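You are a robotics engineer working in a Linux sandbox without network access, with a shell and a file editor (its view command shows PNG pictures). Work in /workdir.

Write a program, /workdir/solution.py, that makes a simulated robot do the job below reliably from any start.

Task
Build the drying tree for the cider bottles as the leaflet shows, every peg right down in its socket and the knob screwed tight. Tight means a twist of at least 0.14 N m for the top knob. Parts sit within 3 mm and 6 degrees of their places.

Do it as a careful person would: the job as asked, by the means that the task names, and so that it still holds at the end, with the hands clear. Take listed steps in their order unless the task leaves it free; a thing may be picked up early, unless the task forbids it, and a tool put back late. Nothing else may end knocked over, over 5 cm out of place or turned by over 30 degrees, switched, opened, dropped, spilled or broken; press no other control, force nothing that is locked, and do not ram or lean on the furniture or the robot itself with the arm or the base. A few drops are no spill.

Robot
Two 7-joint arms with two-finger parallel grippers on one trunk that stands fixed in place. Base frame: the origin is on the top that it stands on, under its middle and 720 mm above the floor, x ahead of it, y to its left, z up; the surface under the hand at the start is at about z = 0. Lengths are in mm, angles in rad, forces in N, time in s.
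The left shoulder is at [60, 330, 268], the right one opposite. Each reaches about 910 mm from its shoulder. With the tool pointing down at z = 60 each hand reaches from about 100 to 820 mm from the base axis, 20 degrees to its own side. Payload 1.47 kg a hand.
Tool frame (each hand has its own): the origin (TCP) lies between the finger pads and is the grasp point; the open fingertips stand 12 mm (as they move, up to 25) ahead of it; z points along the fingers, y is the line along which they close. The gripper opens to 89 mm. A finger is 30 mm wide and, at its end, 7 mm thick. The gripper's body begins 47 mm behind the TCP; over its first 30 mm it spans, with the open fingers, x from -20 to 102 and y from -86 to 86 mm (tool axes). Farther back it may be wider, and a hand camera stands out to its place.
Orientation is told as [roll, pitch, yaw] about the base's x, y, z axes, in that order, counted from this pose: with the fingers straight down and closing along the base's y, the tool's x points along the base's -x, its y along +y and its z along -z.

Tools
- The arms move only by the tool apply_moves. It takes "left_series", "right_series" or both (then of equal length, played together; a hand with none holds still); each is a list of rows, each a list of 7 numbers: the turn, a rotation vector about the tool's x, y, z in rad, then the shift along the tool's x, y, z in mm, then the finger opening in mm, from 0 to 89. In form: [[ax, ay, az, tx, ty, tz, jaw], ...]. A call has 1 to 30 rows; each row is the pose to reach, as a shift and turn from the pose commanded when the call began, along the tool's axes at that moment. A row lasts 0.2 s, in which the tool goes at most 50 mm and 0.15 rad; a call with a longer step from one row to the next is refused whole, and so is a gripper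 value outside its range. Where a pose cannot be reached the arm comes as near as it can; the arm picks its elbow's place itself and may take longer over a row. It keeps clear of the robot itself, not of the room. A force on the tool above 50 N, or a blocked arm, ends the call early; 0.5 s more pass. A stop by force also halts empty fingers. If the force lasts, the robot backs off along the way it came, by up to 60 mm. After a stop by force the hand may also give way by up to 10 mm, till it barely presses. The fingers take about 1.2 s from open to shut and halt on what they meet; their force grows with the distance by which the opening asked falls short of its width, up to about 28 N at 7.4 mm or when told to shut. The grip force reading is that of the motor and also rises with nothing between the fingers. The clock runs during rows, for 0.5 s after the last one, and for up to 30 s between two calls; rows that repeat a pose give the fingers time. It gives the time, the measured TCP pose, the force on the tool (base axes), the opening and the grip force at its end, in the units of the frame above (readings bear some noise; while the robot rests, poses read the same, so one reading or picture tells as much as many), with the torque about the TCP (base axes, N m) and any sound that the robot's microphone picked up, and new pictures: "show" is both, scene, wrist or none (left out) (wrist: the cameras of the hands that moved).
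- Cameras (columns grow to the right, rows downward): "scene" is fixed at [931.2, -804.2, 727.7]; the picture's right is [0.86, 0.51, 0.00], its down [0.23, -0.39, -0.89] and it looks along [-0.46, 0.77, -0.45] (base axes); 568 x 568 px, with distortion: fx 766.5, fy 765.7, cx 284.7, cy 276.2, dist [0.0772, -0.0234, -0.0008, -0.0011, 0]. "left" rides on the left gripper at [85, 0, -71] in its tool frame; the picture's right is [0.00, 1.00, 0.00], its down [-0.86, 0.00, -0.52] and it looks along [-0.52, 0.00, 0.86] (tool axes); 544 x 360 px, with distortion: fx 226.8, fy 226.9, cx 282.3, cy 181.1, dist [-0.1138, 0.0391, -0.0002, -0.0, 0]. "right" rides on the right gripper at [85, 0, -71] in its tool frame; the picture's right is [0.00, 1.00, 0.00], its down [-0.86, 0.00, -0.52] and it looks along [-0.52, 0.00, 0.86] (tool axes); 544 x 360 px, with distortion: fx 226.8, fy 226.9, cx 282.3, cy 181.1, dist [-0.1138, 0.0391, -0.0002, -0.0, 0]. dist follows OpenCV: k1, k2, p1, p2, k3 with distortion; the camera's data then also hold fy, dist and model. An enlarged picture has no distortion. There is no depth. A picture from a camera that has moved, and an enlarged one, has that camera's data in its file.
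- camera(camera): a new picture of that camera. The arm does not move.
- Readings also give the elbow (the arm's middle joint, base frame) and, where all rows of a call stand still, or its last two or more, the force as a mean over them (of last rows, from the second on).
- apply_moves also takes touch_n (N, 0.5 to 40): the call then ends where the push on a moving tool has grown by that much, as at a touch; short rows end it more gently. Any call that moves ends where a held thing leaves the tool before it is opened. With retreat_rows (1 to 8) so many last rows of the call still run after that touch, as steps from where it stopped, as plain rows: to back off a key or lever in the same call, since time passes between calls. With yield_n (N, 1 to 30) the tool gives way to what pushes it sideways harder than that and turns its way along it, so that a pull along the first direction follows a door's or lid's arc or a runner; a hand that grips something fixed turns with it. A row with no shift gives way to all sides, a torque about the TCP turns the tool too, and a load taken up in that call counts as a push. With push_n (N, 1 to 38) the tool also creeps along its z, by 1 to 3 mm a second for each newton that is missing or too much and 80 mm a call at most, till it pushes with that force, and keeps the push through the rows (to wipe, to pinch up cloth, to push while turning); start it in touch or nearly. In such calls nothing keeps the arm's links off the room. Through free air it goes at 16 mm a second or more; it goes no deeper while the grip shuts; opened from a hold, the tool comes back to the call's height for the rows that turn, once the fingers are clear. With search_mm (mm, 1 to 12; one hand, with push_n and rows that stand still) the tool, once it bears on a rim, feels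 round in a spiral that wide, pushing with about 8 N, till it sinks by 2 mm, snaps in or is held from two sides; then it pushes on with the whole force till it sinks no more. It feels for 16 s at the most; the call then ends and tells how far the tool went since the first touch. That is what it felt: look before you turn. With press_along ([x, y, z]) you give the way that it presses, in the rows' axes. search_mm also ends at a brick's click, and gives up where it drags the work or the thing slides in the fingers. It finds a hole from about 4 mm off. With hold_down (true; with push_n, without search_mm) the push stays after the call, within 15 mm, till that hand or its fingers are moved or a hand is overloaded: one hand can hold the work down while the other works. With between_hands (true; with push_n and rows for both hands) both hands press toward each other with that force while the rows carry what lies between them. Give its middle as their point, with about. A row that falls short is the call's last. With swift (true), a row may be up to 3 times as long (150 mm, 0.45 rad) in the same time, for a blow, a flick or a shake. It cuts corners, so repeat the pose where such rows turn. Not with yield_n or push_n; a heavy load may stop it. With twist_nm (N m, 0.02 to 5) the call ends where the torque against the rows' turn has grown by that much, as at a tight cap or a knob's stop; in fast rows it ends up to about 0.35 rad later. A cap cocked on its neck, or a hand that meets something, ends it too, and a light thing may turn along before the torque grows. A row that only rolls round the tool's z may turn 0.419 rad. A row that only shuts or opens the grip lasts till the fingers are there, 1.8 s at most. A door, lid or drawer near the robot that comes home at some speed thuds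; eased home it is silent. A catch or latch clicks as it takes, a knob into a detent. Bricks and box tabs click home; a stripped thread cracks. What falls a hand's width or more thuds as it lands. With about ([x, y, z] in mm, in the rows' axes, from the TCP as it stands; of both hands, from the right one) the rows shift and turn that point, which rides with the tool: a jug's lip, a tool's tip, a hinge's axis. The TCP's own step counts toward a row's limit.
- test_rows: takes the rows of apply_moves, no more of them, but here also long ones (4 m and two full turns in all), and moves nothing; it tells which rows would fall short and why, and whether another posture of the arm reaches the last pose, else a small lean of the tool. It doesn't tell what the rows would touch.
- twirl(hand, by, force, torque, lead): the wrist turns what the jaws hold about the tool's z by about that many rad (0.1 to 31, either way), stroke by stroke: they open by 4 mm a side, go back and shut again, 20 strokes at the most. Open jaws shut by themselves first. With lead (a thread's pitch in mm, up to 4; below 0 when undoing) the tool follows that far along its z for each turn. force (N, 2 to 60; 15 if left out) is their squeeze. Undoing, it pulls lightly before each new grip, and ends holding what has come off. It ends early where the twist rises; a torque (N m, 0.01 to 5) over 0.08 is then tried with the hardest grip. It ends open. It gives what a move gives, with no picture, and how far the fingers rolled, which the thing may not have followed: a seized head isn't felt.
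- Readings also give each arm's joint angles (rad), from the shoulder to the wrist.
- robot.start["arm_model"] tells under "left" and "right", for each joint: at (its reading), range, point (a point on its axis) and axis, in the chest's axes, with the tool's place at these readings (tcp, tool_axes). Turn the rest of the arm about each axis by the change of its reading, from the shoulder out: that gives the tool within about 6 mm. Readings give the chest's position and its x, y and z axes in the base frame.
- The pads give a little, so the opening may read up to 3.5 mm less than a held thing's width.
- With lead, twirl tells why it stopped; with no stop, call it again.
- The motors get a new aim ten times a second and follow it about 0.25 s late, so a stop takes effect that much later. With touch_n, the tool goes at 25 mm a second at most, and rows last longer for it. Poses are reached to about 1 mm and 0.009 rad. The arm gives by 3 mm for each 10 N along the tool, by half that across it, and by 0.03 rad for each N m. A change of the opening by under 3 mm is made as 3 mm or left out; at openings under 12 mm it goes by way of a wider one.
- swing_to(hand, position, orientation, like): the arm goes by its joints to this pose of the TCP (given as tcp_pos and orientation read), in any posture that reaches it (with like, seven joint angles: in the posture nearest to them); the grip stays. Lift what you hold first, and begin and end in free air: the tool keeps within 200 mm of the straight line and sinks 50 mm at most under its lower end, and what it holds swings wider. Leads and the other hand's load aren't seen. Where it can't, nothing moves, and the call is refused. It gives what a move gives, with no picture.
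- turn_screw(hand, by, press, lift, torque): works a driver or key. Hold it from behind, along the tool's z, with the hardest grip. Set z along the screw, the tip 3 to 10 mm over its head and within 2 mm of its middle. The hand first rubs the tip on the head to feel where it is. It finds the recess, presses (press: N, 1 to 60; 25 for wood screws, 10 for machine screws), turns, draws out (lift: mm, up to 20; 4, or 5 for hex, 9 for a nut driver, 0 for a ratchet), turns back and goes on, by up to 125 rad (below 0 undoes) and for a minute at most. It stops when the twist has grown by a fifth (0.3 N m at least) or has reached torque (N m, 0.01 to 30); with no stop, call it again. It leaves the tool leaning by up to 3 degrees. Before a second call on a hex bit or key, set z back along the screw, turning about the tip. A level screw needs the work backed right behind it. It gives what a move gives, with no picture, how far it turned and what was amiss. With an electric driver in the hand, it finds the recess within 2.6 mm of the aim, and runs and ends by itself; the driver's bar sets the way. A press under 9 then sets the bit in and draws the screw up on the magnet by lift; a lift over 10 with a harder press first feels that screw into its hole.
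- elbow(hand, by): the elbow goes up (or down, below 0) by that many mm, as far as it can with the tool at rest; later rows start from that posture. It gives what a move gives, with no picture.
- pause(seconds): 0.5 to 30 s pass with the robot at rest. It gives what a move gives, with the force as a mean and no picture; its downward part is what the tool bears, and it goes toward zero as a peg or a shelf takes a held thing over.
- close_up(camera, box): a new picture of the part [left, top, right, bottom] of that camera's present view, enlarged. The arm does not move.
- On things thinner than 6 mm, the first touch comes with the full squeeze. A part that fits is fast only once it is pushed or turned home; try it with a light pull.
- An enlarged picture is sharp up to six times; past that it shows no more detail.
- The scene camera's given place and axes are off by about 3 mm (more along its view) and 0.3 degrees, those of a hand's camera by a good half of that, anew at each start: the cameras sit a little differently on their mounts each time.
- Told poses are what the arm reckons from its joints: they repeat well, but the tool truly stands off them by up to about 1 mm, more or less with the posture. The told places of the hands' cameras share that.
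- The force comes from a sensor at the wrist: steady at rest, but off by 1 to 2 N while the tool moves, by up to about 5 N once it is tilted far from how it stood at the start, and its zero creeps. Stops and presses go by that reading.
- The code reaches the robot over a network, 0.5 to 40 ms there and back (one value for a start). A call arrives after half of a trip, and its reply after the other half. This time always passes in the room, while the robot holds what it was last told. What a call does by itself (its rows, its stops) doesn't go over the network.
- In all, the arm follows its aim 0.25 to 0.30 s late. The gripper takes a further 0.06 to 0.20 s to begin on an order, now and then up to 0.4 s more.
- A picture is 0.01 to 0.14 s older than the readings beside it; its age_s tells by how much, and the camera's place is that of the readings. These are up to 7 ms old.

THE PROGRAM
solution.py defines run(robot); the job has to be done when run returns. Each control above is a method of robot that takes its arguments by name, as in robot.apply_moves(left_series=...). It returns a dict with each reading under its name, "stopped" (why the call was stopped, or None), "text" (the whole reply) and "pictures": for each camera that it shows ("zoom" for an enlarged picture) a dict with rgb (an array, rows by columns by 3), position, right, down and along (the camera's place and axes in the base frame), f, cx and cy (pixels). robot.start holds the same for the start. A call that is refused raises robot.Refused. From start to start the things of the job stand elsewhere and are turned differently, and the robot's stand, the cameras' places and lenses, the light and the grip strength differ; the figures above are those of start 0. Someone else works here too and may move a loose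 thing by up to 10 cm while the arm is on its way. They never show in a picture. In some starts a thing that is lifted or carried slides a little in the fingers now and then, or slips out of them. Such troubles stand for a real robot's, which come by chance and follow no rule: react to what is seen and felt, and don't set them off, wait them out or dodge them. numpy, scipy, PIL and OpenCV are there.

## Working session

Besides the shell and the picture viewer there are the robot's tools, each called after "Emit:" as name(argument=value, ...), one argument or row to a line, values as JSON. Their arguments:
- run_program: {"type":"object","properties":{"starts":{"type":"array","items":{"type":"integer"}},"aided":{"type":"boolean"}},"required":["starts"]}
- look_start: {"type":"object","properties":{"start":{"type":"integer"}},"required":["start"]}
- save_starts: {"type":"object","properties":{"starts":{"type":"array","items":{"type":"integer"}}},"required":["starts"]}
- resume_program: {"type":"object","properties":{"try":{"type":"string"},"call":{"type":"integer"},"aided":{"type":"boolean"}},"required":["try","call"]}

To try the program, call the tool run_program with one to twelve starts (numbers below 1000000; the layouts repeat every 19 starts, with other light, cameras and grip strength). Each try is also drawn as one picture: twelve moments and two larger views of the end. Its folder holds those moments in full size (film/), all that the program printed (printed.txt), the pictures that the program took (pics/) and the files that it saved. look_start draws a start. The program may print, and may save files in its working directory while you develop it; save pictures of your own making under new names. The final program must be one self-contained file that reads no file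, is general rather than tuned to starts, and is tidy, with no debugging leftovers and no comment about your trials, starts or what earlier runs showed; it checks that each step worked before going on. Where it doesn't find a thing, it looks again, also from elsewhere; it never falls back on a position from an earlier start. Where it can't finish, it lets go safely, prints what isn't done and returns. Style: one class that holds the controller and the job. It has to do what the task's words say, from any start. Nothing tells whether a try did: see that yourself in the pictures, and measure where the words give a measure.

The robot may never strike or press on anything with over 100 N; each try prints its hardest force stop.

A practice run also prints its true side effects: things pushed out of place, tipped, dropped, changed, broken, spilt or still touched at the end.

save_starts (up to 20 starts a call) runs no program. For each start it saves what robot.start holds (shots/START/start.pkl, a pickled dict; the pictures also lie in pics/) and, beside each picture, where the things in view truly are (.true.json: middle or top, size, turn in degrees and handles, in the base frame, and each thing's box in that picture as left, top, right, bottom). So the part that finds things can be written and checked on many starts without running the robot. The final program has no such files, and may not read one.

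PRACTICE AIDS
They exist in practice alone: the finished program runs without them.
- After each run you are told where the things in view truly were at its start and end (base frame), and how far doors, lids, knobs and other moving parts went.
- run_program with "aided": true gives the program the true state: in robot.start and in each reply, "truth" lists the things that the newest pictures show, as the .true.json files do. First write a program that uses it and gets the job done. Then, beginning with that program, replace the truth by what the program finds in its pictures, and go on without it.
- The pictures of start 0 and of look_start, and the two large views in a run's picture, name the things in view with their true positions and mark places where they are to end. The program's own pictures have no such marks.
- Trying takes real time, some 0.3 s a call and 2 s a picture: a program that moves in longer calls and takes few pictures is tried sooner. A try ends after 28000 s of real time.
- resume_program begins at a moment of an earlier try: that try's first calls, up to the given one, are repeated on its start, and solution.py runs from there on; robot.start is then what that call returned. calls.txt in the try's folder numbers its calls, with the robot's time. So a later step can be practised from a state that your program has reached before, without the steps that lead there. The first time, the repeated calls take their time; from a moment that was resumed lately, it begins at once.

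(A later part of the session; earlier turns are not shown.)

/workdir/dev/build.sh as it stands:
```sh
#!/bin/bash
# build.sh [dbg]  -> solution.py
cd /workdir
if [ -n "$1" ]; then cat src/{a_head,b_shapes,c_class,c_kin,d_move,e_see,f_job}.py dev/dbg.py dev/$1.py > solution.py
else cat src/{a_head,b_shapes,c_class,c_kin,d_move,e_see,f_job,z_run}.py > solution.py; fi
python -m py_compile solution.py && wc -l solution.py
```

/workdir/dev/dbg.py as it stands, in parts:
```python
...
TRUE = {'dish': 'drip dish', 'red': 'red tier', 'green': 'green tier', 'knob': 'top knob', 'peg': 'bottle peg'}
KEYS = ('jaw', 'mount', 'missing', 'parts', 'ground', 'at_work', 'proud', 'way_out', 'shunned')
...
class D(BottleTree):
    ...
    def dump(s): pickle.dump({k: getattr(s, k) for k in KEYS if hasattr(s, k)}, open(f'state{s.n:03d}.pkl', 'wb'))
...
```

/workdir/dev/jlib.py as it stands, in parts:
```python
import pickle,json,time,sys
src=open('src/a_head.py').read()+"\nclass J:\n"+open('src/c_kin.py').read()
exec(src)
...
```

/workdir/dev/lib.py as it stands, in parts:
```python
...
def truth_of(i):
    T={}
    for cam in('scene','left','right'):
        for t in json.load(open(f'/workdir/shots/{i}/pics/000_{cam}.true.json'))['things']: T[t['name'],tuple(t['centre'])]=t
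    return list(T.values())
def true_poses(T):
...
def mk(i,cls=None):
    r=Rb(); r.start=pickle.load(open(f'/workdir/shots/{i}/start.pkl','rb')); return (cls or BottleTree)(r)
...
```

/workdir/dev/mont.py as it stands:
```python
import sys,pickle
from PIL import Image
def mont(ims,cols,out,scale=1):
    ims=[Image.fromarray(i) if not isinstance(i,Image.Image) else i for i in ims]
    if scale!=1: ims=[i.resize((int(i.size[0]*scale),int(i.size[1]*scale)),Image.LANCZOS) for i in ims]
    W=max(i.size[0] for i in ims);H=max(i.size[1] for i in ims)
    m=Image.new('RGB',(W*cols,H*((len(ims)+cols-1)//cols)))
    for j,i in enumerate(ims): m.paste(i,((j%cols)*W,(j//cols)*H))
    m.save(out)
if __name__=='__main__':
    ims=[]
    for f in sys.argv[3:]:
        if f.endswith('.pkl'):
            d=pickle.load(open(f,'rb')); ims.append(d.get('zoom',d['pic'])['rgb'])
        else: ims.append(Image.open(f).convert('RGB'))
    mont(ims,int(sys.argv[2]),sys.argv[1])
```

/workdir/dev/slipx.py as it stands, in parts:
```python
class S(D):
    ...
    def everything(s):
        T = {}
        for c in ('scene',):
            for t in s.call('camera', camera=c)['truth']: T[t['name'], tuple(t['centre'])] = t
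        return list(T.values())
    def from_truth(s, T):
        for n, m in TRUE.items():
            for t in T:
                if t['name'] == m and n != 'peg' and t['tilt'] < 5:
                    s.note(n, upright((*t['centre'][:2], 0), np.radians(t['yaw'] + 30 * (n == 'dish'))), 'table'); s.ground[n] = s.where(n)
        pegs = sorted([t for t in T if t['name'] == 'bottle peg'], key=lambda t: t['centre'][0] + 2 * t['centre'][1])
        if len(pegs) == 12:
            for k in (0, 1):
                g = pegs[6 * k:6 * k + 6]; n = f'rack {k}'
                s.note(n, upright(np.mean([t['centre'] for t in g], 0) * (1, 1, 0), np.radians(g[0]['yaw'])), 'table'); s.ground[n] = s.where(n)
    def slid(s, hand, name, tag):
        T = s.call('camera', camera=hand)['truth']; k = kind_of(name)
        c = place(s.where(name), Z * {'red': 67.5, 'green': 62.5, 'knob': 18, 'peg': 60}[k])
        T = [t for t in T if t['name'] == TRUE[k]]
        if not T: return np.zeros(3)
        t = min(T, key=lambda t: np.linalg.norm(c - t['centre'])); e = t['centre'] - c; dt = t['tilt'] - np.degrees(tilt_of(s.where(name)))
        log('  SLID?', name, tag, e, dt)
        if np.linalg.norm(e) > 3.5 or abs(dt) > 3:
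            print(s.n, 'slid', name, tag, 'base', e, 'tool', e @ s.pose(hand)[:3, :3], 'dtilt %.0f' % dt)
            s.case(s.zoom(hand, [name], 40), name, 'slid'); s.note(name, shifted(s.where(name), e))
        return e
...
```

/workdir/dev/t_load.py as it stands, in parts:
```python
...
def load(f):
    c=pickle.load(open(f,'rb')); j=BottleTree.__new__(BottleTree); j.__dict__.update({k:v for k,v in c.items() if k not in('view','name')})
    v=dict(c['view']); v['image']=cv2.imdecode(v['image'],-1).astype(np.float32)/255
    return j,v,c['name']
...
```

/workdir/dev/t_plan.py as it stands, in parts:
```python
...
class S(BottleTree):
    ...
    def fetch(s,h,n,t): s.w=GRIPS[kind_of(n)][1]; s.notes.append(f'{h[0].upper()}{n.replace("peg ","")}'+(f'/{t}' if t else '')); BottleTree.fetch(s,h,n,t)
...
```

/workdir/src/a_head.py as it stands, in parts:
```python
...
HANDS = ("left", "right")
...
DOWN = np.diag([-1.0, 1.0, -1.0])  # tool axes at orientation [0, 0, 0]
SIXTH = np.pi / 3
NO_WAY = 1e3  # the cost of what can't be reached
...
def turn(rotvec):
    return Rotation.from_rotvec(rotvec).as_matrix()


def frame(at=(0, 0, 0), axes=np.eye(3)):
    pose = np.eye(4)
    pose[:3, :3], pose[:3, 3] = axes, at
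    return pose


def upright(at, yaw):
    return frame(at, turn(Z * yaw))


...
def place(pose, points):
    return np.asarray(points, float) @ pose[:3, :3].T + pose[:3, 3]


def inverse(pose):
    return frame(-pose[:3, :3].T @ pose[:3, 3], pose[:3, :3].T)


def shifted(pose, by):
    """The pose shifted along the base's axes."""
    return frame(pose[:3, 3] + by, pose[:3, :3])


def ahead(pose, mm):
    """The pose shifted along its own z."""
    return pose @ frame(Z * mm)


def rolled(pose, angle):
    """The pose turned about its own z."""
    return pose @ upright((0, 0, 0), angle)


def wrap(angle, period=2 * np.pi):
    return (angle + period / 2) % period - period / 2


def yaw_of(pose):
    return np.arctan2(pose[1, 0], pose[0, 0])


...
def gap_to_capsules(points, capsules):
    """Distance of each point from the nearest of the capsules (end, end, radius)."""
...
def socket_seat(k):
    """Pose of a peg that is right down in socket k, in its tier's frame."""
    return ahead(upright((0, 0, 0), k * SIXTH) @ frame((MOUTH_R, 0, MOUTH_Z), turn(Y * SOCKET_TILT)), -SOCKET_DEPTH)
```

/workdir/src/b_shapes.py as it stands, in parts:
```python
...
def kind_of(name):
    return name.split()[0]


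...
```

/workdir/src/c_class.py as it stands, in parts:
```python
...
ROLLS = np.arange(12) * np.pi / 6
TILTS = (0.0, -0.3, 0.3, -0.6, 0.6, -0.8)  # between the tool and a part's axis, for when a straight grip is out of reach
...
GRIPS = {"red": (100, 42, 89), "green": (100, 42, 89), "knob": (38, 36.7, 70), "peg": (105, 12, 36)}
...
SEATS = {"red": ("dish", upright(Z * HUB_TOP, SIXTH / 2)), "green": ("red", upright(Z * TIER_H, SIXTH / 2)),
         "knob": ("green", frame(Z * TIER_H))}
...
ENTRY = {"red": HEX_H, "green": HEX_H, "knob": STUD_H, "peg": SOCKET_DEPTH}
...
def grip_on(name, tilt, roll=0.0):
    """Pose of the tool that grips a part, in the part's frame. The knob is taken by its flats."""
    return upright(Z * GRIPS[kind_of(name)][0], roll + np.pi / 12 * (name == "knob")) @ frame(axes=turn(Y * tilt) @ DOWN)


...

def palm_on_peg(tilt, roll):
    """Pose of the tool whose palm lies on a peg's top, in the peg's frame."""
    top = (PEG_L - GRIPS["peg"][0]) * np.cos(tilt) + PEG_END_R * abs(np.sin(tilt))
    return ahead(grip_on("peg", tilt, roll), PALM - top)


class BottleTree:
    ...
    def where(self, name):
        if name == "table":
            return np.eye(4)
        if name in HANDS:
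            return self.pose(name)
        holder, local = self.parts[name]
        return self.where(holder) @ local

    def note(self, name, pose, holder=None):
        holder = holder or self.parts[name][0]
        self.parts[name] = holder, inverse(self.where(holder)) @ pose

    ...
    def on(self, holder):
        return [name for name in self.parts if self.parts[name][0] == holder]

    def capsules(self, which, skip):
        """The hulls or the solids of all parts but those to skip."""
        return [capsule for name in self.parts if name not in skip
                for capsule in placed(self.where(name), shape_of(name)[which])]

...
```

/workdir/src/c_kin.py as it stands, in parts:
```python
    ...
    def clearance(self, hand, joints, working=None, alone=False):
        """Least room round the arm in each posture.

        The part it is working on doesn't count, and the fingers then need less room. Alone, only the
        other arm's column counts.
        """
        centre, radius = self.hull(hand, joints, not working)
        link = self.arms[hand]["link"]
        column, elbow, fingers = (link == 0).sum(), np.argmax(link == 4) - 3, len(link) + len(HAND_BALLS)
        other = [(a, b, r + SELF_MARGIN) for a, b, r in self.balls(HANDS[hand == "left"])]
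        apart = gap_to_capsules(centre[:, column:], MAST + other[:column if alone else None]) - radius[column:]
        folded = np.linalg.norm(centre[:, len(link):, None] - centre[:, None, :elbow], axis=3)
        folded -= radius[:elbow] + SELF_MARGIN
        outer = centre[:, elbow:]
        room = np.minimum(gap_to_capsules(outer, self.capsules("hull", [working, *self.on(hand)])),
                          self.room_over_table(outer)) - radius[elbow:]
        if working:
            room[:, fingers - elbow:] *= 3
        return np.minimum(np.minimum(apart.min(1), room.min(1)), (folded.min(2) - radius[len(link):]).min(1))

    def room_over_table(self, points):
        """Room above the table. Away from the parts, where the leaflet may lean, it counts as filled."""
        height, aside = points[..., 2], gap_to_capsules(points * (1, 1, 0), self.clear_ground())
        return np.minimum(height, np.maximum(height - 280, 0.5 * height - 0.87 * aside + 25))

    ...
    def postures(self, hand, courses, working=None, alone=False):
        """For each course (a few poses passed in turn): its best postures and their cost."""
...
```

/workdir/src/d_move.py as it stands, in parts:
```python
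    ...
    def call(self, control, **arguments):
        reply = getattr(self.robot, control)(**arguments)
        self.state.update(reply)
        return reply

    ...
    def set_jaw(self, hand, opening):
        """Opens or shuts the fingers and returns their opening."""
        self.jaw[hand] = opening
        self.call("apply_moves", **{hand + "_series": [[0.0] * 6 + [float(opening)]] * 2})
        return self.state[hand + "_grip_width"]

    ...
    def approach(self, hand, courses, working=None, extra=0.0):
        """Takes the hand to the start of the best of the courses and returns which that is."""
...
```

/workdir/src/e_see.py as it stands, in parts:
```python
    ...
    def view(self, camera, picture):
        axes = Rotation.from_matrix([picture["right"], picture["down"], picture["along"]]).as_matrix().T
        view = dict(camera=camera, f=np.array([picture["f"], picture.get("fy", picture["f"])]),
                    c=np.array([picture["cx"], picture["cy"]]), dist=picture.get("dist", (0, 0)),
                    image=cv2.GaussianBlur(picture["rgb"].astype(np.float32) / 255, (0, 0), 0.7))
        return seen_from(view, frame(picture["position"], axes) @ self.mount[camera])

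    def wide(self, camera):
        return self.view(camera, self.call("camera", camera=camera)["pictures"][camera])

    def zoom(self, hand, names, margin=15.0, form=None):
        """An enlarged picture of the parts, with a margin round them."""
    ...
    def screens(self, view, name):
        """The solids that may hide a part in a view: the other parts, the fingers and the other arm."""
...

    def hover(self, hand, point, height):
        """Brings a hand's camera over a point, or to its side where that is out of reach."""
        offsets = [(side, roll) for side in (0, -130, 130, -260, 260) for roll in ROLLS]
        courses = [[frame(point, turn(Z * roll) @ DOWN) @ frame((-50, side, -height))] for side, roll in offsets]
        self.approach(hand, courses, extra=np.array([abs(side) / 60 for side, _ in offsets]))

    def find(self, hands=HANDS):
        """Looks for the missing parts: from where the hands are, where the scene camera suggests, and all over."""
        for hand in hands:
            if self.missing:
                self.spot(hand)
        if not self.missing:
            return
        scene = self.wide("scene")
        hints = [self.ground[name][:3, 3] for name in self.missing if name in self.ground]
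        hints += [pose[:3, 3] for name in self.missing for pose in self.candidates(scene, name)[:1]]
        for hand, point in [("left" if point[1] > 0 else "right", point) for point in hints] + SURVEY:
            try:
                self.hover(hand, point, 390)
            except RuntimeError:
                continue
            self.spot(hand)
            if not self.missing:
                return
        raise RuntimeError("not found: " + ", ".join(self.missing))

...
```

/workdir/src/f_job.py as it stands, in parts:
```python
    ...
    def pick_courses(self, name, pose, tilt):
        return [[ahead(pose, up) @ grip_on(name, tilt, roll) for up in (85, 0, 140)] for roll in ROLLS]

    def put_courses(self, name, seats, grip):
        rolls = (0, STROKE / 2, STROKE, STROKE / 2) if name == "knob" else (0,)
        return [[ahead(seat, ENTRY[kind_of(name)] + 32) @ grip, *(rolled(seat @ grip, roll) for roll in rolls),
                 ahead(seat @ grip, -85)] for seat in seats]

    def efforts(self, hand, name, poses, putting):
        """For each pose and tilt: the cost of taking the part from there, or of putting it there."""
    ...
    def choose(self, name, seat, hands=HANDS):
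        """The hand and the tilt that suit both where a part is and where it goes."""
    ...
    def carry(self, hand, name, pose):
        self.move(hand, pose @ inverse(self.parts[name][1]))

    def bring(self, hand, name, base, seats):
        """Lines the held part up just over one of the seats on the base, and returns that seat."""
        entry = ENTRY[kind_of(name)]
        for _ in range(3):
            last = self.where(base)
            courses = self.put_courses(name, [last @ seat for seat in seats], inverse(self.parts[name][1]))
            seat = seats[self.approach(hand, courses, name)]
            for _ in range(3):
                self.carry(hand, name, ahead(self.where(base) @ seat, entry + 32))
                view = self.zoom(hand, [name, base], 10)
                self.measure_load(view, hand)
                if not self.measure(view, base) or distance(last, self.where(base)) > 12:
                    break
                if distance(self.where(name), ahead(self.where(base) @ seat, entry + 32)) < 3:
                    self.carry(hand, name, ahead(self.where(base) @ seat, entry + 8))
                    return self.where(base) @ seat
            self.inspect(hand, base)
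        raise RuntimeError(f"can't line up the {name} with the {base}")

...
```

View /workdir/runs/024_start19/film.png

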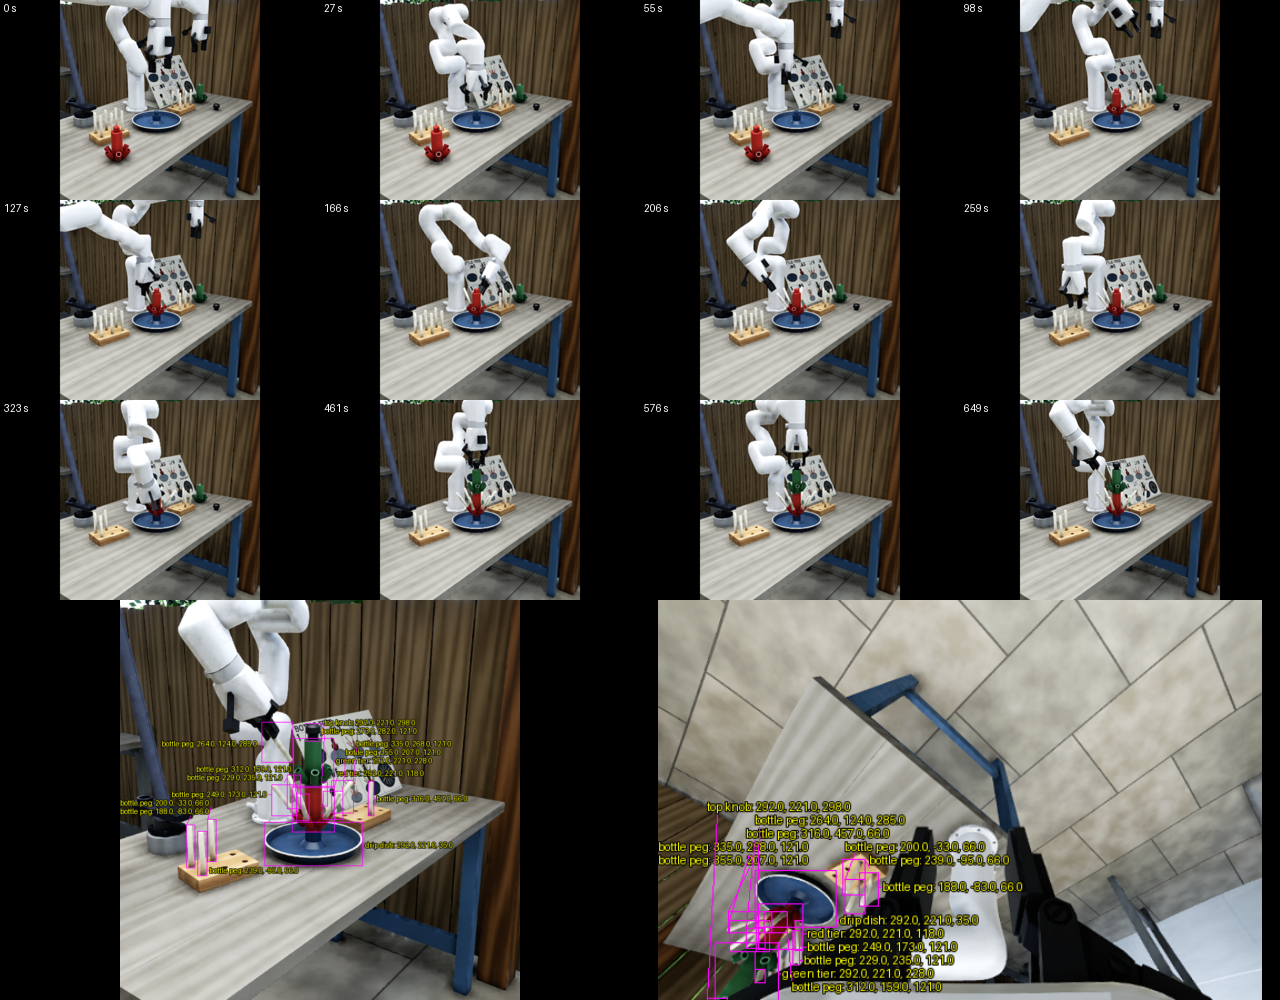

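Emit:
resume_program(
  try="022_start19",
  call=306,
  aided=true,
)

```text
start 19: the program ran to its end; ended at 646 s after 3 calls; force stops 0; side effects: tree peg12 is still touched; tree leaflet is still touched; picture: runs/025_start19/film.png
truly, at the start (base frame, mm): drip dish middle [292.0, 221.0, 35.0], turned 170.0 degrees; red tier middle [390.0, -150.0, 68.0], turned 82.0 degrees; green tier middle [291.0, 669.0, 63.0], turned -170.0 degrees; bottle peg middle [239.0, -95.0, 66.0], turned 77.0 degrees; bottle peg middle [251.0, -45.0, 66.0], turned 77.0 degrees; bottle peg middle [263.0, 6.0, 66.0], turned 77.0 degrees; bottle peg middle [188.0, -83.0, 66.0], turned 77.0 degrees; bottle peg middle [200.0, -33.0, 66.0], turned 77.0 degrees; bottle peg middle [212.0, 18.0, 66.0], turned 77.0 degrees; bottle peg middle [313.0, 405.0, 66.0], turned 87.0 degrees; bottle peg middle [316.0, 457.0, 66.0], turned 87.0 degrees; bottle peg middle [318.0, 509.0, 66.0], turned 87.0 degrees; bottle peg middle [261.0, 408.0, 66.0], turned 87.0 degrees; bottle peg middle [264.0, 460.0, 66.0], turned 87.0 degrees; bottle peg middle [267.0, 512.0, 66.0], turned 87.0 degrees; top knob middle [440.0, 601.0, 18.0], turned 54.0 degrees
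truly, at the end (base frame, mm): drip dish middle [292.0, 221.0, 35.0], turned 170.0 degrees; red tier middle [292.0, 221.0, 118.0], turned 107.0 degrees; green tier middle [292.0, 221.0, 228.0], turned 74.0 degrees; bottle peg middle [239.0, -95.0, 66.0], turned 77.0 degrees; bottle peg middle [355.0, 207.0, 121.0], turned 77.0 degrees; bottle peg middle [312.0, 159.0, 121.0], turned 72.0 degrees; bottle peg middle [188.0, -83.0, 66.0], turned 77.0 degrees; bottle peg middle [200.0, -33.0, 66.0], turned 77.0 degrees; bottle peg middle [335.0, 268.0, 121.0], turned 163.0 degrees; bottle peg middle [249.0, 173.0, 121.0], turned -44.0 degrees; bottle peg middle [316.0, 457.0, 66.0], turned 87.0 degrees; bottle peg middle [248.0, 268.0, 236.0], turned 68.0 degrees; bottle peg middle [229.0, 235.0, 121.0], turned -157.0 degrees; bottle peg middle [273.0, 282.0, 121.0], turned 143.0 degrees; bottle peg middle [318.0, 175.0, 605.0], turned -82.0 degrees; top knob middle [292.0, 221.0, 298.0], turned 44.0 degrees
[ 1.   -1.29  0.04  2.41 -0.85  0.97 -0.69] [-86.2, 554.1, 398.7] [-0.75 -0.41 -0.03  1.89 -0.01  1.67  0.01] [8.9, -284.1, 557.8]
[[10.0, 298.0, 268.0, 52.0], [-36.0, 369.0, 292.0, 52.0], [-16.0, 449.0, 308.0, 54.0], [-54.0, 508.0, 328.0, 54.0], [-92.0, 567.0, 348.0, 54.0], [-133.0, 525.0, 397.0, 52.0], [-86.0, 554.0, 398.0, 52.0], [-39.0, 583.0, 400.0, 52.0], [-106.0, 581.0, 468.0, 50.0], [-76.0, 532.0, 496.0, 50.0]]
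[227. 227. 232. 245. 252. 256. 211. 277. 356. 414. 474. 435. 462. 493. 491. 443. 397. 356. 319. 257. 305.] [560. 551. 536. 519. 505. 496. 465. 539. 612. 675. 734. 689. 713. 739. 735. 681. 629. 579. 528. 443. 485.]
```

```bash
cd /workdir; python dev/mont.py tmp/m.png 3 shots/0/pics/000_scene.png shots/13/pics/000_scene.png shots/5/pics/000_scene.png shots/0/pics/000_left.png shots/13/pics/000_left.png shots/5/pics/000_left.png
```

```text
(no output)
```

View /workdir/tmp/m.png

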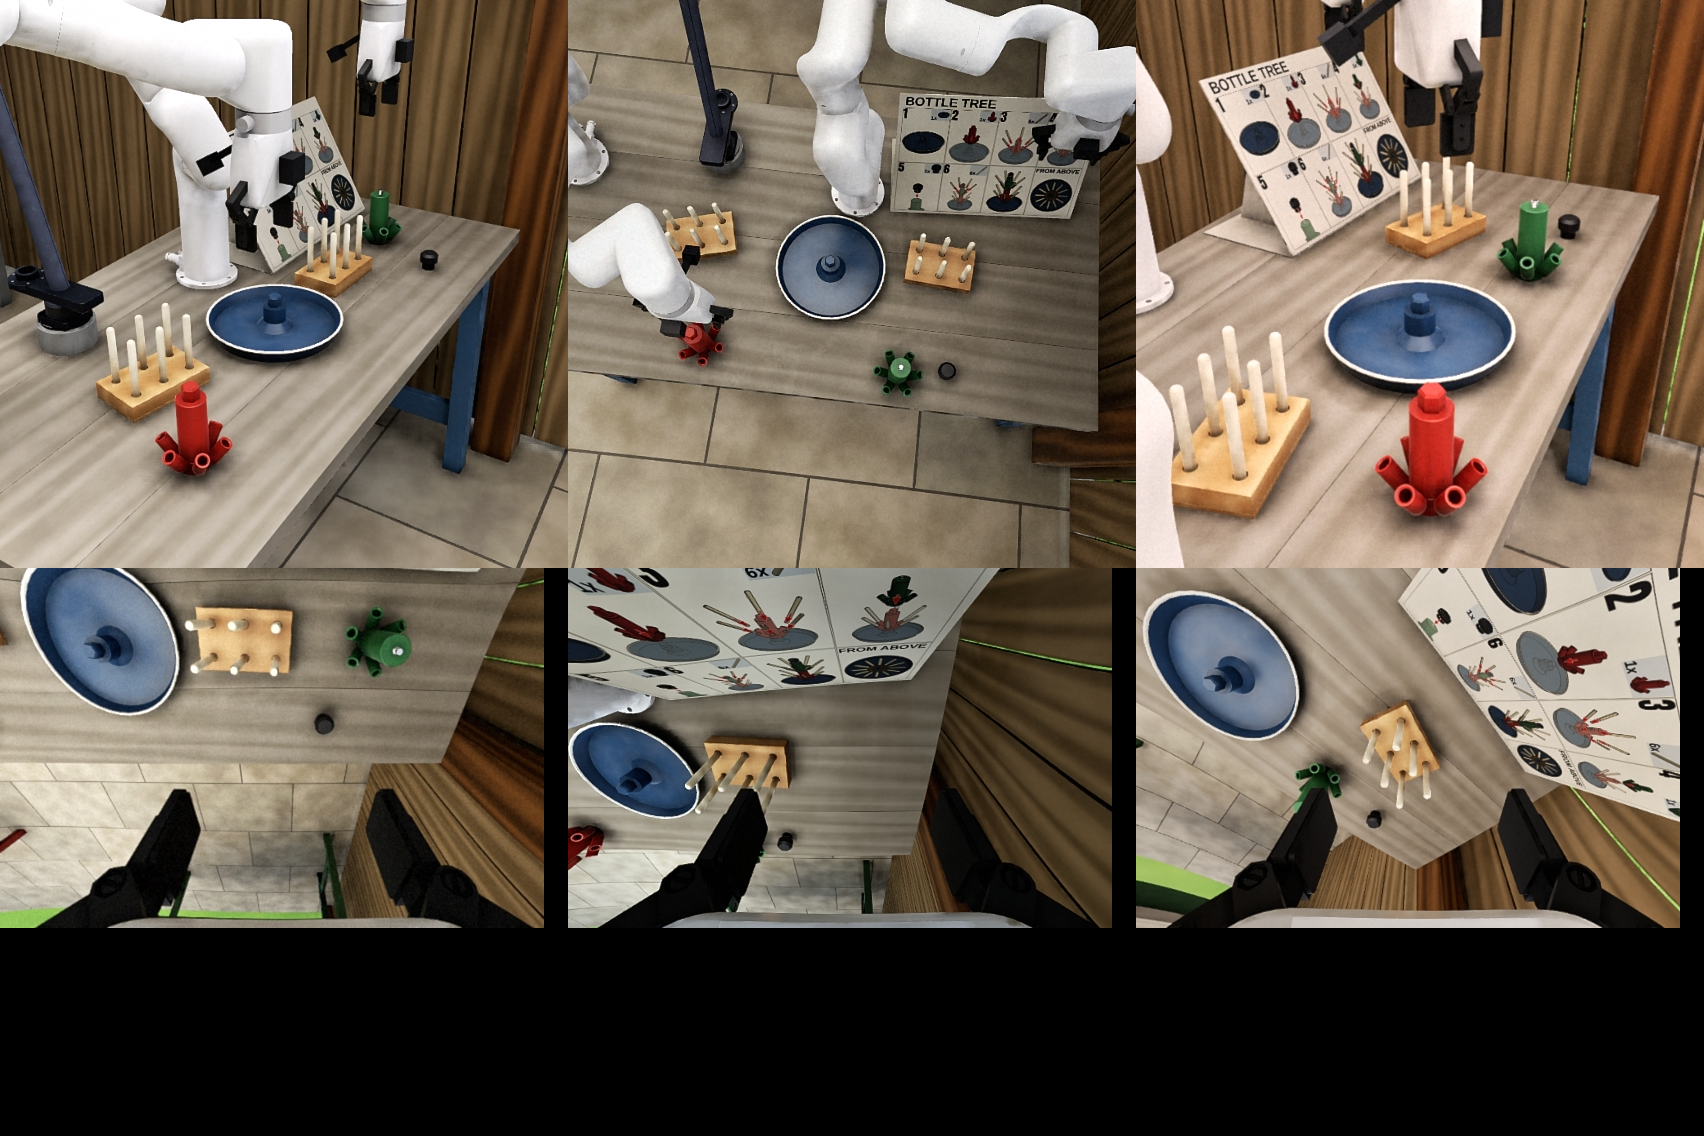

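```bash
cd /workdir
cat dev/t_sock2.py; cat dev/t_plan.py
```

```text
exec(open('dev/lib.py').read())
SELF_MARGIN=0
i=13
j=mk(i); P=true_poses(truth_of(i))
if len(P)<6: P=true_poses(pickle.load(open(f'tmp/truth{i}.pkl','rb')))
for n,p in P.items(): j.note(n,p); j.ground[n]=p
j.parts['red']=SEATS['red']
seat=j.where('red')@socket_seat(3); R=np.arange(24)*np.pi/12
def fold(h,q):
    c,r=j.hull(h,q); link=j.arms[h]['link']; elbow=np.argmax(link==4)-3
    return (np.linalg.norm(c[:,len(link):,None]-c[:,None,:elbow],axis=3)-r[:elbow]-r[len(link):,None]).min((1,2))
for h in HANDS:
  for t in (-0.6,-0.8,-1.0,0.6,0.8,1.0):
    out=[]
    for mode in('put','palm'):
        j.jaw[h]=36 if mode=='put' else 24
        if mode=='put': C=j.put_courses('peg 0',[rolled(seat,r) for r in R],grip_on('peg',t))
        else: C=[[ahead(ahead(seat,25)@p,-70),ahead(seat,25)@p,seat@p] for p in [palm_on_peg(t,r) for r in R]]
        q,c=j.postures(h,C,'peg 0',alone=True)
        F=np.array([fold(h,q[:,k]) for k in range(3)]).T
        if h=='right':
            col=j.balls('left')[:6]; F=np.array([(lambda c,r:(gap_to_capsules(c,col)-r).min(1))(*j.hull(h,q[:,k])) for k in range(3)]).T
        ok=np.where(c<NO_WAY)[0]
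        if len(ok): k=ok[F[ok].min(1).argmax()]; out.append(f'{mode} roll {k} fold {F[k].round()} cost {c[k]:.1f} z {C[k][0][:3,2]}')
    print(h,t,*out)
exec(open('dev/lib.py').read())
class S(BottleTree):
    notes=None
    def setq(s,h,q):
        T=s.tool_at(h,q)[0]; s.state[h+'_joint angles']=q; s.state[h+'_tcp_pos']=T[:3,3]; s.state[h+'_orientation']=Rotation.from_matrix(T[:3,:3]@DOWN).as_euler('xyz')
    def call(s,c,**a):
        s.n+=1
        if c=='swing_to': s.setq(a['hand'],np.array(a['like'])); s.sw+=1
        if c=='apply_moves':
            h='left' if 'left_series' in a else 'right'; P=s.pose(h); q=s.joints(h)[None]
            r=np.array(a[h+'_series'][-1]); q,ok=s.solve(h,(P@frame(r[3:6],turn(r[:3])))[None],q,15); s.setq(h,q[0])
            s.state[h+'_grip_width']=r[6] if r[6] else s.w
        return dict(s.state,stopped=None,text='torque asked')
    def zoom(s,*a,**k): return dict(axes=np.eye(3))
    def measure(s,*a,**k): return True
    measure_load=measure_lean=measure
    def calibrate(s,hand):
        stops = ((240, 0), (240, 2.1), (135, 3.2), (135, 1.6), (135, 0))
        courses = [[frame(s.where("dish")[:3, 3] + up * Z, turn(Z * (roll + by)) @ DOWN) for up, by in stops] for roll in ROLLS]
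        for pose in courses[s.approach(hand, courses)]: s.move(hand, pose)
    def fetch(s,h,n,t): s.w=GRIPS[kind_of(n)][1]; s.notes.append(f'{h[0].upper()}{n.replace("peg ","")}'+(f'/{t}' if t else '')); BottleTree.fetch(s,h,n,t)
    def push_down(s,h,seat,grip,push):
        s.move(h,seat@grip)
        if push==28 and abs(grip_tilt(grip))>0.1: s.notes.append('p%.1f'%grip_tilt(grip))
        return 1.2 if push==16 else 0
    def travel(s,h,courses,joints,cost):
        try: i=BottleTree.travel(s,h,courses,joints,cost)
        except RuntimeError:
            k=cost.argmin(); o=HANDS[h=='left']; print('travel',s.notes,h,np.sort(cost)[:3],joints[k,0],courses[k][0][:3,3],s.clearance(h,np.vstack([s.joints(h),joints[k]])),s.joints(o),s.postures(h,courses,(s.on(h)+[None])[0],alone=True)[1].min()); raise
        if cost[i]>10: s.notes.append(f'[{cost[i]:.0f}]')
        return i
    def twist_of(s,t): return 0.05
for i in map(int,sys.argv[1:]):
    j=mk(i,S); j.notes=[]; j.n=j.sw=0; P=true_poses(truth_of(i))
    if len(P)<6: P=true_poses(pickle.load(open(f'tmp/truth{i}.pkl','rb')))
    for n,p in P.items(): j.note(n,p); j.ground[n]=p
    j.missing=[]; t0=time.time()
    j.build()
    print(i,'%.0fs'%(time.time()-t0),j.n,j.sw,' '.join(j.notes),flush=True)
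```

```bash
cd /workdir; cp -r src old/src_022; python - <<'E'
import re
p='src/c_kin.py'; s=open(p).read()
old=s[s.index("        outer = centre[:, elbow:]"):s.index("        return np.minimum(np.minimum(apart.min(1)")]
new='''        outer, upper = centre[:, elbow:], slice(column + 2, elbow)
        room = np.minimum(gap_to_capsules(outer, self.capsules("hull", [working, *self.on(hand)])),
                          self.room_over_table(outer)) - radius[elbow:]
        if working:
            room[:, fingers - elbow:] *= 3
        room = np.hstack([room, 3 * (self.room_over_table(centre[:, upper]) - radius[upper] + 10)])
'''
s=s.replace(old,new); open(p,'w').write(s)
p='src/f_job.py'; s=open(p).read()
s=s.replace("return [[ahead(seat, ENTRY[kind_of(name)] + 32) @ grip, *(","return [[poised(name, seat) @ grip, *(")
s=s.replace("self.carry(hand, name, ahead(self.where(base) @ seat, entry + 32))","self.carry(hand, name, poised(name, self.where(base) @ seat))")
s=s.replace("ahead(self.where(base) @ seat, entry + 32)) < 3","poised(name, self.where(base) @ seat)) < 3")
open(p,'w').write(s)
p='src/c_class.py'; s=open(p).read()
s=s.replace('''def palm_on_peg(''','''def poised(name, seat):
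    """Pose of a part that is held ready over its seat."""
    return shifted(ahead(seat, ENTRY[kind_of(name)] + 8), 26 * Z)


def palm_on_peg(''')
open(p,'w').write(s)
E
cat > dev/t_sock3.py <<'E'
exec(open('dev/lib.py').read())
j=mk(13); P=true_poses(truth_of(13))
if len(P)<6: P=true_poses(pickle.load(open('tmp/truth13.pkl','rb')))
for n,p in P.items(): j.note(n,p); j.ground[n]=p
j.parts['red']=SEATS['red']
for xy in ((258,290),(250,330),(230,230)):
  for yaw in range(-30,30,10):
    b=np.arctan2(330-xy[1],60-xy[0]); j.note('dish',upright((*xy,0),b+np.radians(yaw)-SIXTH/2)); j.ground['dish']=j.where('dish')
    seat=j.where('red')@socket_seat(0)
    c=np.array([j.efforts(h,'peg 0',[seat],True)[0] for h in HANDS])
    palms=[palm_on_peg(t,r) for t in TILTS for r in ROLLS]; C=[[shifted(ahead(ahead(seat,10)@p,-60),0*Z),ahead(seat,10)@p,seat@p] for p in palms]
    j.jaw=dict(left=36,right=36)
    print(xy,yaw,np.where(c<NO_WAY,c,-1).round().astype(int).tolist(),'palm',[round(min(j.postures(h,C,'peg 0',alone=True)[1].min(),99)) for h in HANDS],flush=True)
E
OMP_NUM_THREADS=1 python dev/t_sock3.py
```

```text
(258, 290) -30 [[-1, -1, -1, 5, -1, 5], [-1, -1, -1, -1, -1, 15]] palm [2, 5]
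(258, 290) -20 [[-1, -1, -1, 7, -1, 7], [-1, -1, -1, -1, -1, 14]] palm [4, 99]
(258, 290) -10 [[-1, -1, -1, -1, -1, -1], [-1, -1, -1, -1, -1, 18]] palm [99, 99]
(258, 290) 0 [[-1, -1, -1, -1, -1, -1], [-1, -1, -1, -1, -1, -1]] palm [99, 99]
(258, 290) 10 [[-1, -1, -1, -1, -1, 11], [-1, -1, -1, -1, -1, 10]] palm [18, 15]
(258, 290) 20 [[-1, -1, -1, 7, -1, 6], [-1, -1, -1, 7, -1, 6]] palm [4, 4]
(250, 330) -30 [[-1, -1, -1, 5, -1, 6], [-1, -1, -1, -1, -1, -1]] palm [3, 99]
(250, 330) -20 [[-1, -1, -1, 15, -1, 15], [-1, -1, -1, -1, -1, -1]] palm [15, 99]
(250, 330) -10 [[-1, -1, -1, -1, -1, -1], [-1, -1, -1, -1, -1, -1]] palm [99, 99]
(250, 330) 0 [[-1, -1, -1, -1, -1, -1], [-1, -1, -1, -1, -1, -1]] palm [99, 99]
(250, 330) 10 [[-1, -1, -1, -1, -1, -1], [-1, -1, -1, -1, -1, -1]] palm [99, 99]
(250, 330) 20 [[-1, -1, -1, 13, -1, 14], [-1, -1, -1, 13, -1, 15]] palm [10, 8]
(230, 230) -30 [[-1, -1, -1, 5, -1, 5], [-1, -1, -1, -1, -1, -1]] palm [3, 7]
(230, 230) -20 [[-1, -1, -1, 9, -1, 8], [-1, -1, -1, -1, -1, -1]] palm [6, 99]
(230, 230) -10 [[-1, -1, -1, -1, -1, -1], [-1, -1, -1, -1, -1, -1]] palm [99, 99]
(230, 230) 0 [[-1, -1, -1, -1, -1, -1], [-1, -1, -1, -1, -1, -1]] palm [99, 99]
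(230, 230) 10 [[-1, -1, -1, -1, -1, 16], [-1, -1, -1, -1, -1, 15]] palm [99, 99]
(230, 230) 20 [[-1, -1, -1, 9, -1, 8], [-1, -1, -1, 12, -1, 10]] palm [6, 7]
```

```bash
cd /workdir; cat > dev/t_sock4.py <<'E'
exec(open('dev/lib.py').read())
j=mk(13); P=true_poses(truth_of(13))
if len(P)<6: P=true_poses(pickle.load(open('tmp/truth13.pkl','rb')))
for n,p in P.items(): j.note(n,p); j.ground[n]=p
j.parts['red']=SEATS['red']
d=P['dish']; print('true yaw off', np.degrees(wrap(yaw_of(j.where('red'))-np.arctan2(330-d[1,3],60-d[0,3]),SIXTH)))
R=np.arange(36)*np.pi/18; j.jaw=dict(left=36,right=36)
for xy,yaw in (((258,290),0),((258,290),-8),((250,330),0)):
    b=np.arctan2(330-xy[1],60-xy[0]); j.note('dish',upright((*xy,0),b+np.radians(yaw)-SIXTH/2)); j.ground['dish']=j.where('dish')
    seat=j.where('red')@socket_seat(0)
    for h in HANDS:
      for mode in ('put','palm'):
        out=[]
        for t in (-1.4,-1.2,-1.0,-0.8,-0.7,-0.6,0.6,0.8,1.0,1.2):
            if mode=='put': C=j.put_courses('peg 0',[rolled(seat,r) for r in R],grip_on('peg',t))
            else: C=[[ahead(ahead(seat,10)@p,-60),ahead(seat,10)@p,seat@p] for p in [palm_on_peg(t,r) for r in R]]
            q,c=j.postures(h,C,'peg 0',alone=True)
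            if c.min()<NO_WAY: out.append(f'{t}: {c.min():.0f}@{c.argmin()*10} n{(c<NO_WAY).sum()}')
        print(xy,yaw,h,mode,' | '.join(out),flush=True)
E
OMP_NUM_THREADS=1 python dev/t_sock4.py
```

```text
true yaw off -18.80197320304601
(258, 290) 0 left put 
(258, 290) 0 left palm -1.0: 17@320 n2
(258, 290) 0 right put 
(258, 290) 0 right palm -1.0: 15@320 n2
(258, 290) -8 left put -1.4: 12@30 n1 | -1.2: 11@30 n1 | -1.0: 7@20 n3
(258, 290) -8 left palm -1.0: 12@60 n4
(258, 290) -8 right put 
(258, 290) -8 right palm 
(250, 330) 0 left put 
(250, 330) 0 left palm 
(250, 330) 0 right put 
(250, 330) 0 right palm 
```

```bash
cd /workdir; python - <<'E'
p='src/e_see.py'; s=open(p).read()
old=s[s.index("    def hover("):s.index("    def find(")]
new='''    def hover(self, hand, point, height, views=()):
        """Brings a hand's camera over a point, or to its side where that is out of reach or among the views."""
        offsets = [(side, roll) for side in (0, -130, 130, -260, 260) for roll in ROLLS]
        courses = [[frame(point, turn(Z * roll) @ DOWN) @ frame((-50, side, -height))] for side, roll in offsets]
        lens, tool = self.lens[hand]
        eyes = np.array([place(pose @ inverse(tool), lens["eye"]) for pose, in courses])
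        repeats = sum(np.maximum(0, 220 - np.linalg.norm(eyes - view["eye"], axis=1)) for view in views)
        self.approach(hand, courses, extra=np.abs(offsets)[:, 0] / 60 + repeats / 10)

'''
s=s.replace(old,new); open(p,'w').write(s)
E
python - <<'E'
s=open('/workdir/dev/slipx.py').read()
s=s[:s.index("    def slid(")]+'''    def pack(s, v): return dict(v, image=cv2.imencode('.png', np.round(v['image'] * 255).astype(np.uint8))[1])
    def drop(s, name, goal):
        k = kind_of(name); home = s.where(name)
        hand, tilt = s.choose(name, home)
        s.set_jaw(hand, GRIPS[k][2]); s.approach(hand, s.pick_courses(name, home, tilt), name); s.from_truth(s.everything(), False)
        s.fetch(hand, name, tilt); top = s.where(name)[:3, 3]; u = s.rng.uniform(0, 1); grip = inverse(s.parts[name][1])
        s.approach(hand, [[upright(top + u * (goal - top), r) @ grip] for r in ROLLS], name)
        at = s.where(name); s.note(name, frame(Z * -5000), 'table'); s.dump()
        before = [t['centre'] for t in s.everything()]
        s.set_jaw(hand, 89); s.call('pause', seconds=3); s.dump()
        T = s.everything() + s.call('camera', camera=hand)['truth']
        T = [t for t in T if t['name'] == TRUE[k] and (k != 'peg' or t['tilt'] > 20 and t['tilt'] < 160 and min(np.linalg.norm(np.subtract(t['centre'], b)) for b in before) > 3)]
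        if not T: print(name, 'from', at[:3, 3].round(), 'gone'); return
        t = T[0]; p = np.array(t['centre']); print(s.n, name, 'from', at[:3, 3].round(), 'to', p, 'tilt', t['tilt'])
        if p[2] < -10: return
        out = dict(name=name, truth=t, at=at, first=s.pack(s.wide(hand)), views=[], wides=[], screens=[]); s.note(name, frame(p - Z * 20))
        hand = 'left' if p[1] > -50 else 'right'; views = []
        ball = dict(edges=np.array([[Z * 20, X]]))
        for i in range(3):
            s.hover(hand, p * (1, 1, 0), 220, views); views.append(s.zoom(hand, [name], 50 if k == 'knob' else 100, ball))
            out['views'].append(s.pack(views[-1])); out['screens'].append(s.screens(views[-1], name))
            if i == 0: out['wides'] = [s.pack(s.wide(hand)), s.pack(s.wide('scene'))]
        out.update(state={k: x for k, x in s.state.items() if k not in ('pictures', 'text', 'arm_model')}, **{k: getattr(s, k) for k in KEYS}, arms=s.arms)
        pickle.dump(out, open(f'drop{s.n:03d}_{k}.pkl', 'wb'))
def run(robot):
    j = S(robot); j.from_truth(j.everything()); j.missing = []; j.rng = np.random.default_rng(int(abs(j.where('dish')[0, 3] * 7 + j.where('dish')[1, 3])))
    if len(j.ground) < 6:
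        j.missing = [n for n in ("dish", "red", "green", "knob", "rack 0", "rack 1") if n not in j.ground]
        j.find()
    d = j.where('dish')[:3, 3]
    for name, z in (('knob', 320), ('peg 8', 200), ('green', 230), ('peg 2', 200), ('red', 110)):
        try: j.drop(name, d + z * Z)
        except (Halt, RuntimeError) as e: print('HALT', name, e)
'''
s=s.replace("def from_truth(s, T):","def from_truth(s, T, racks=True):").replace("if len(pegs) == 12:","if len(pegs) == 12 and racks:").replace("and t['tilt'] < 5:","and t['tilt'] < 5 and t['centre'][2] < 70:")
open('/workdir/dev/dropx.py','w').write(s)
E
dev/build.sh dropx
```

```text
1396 solution.py
```

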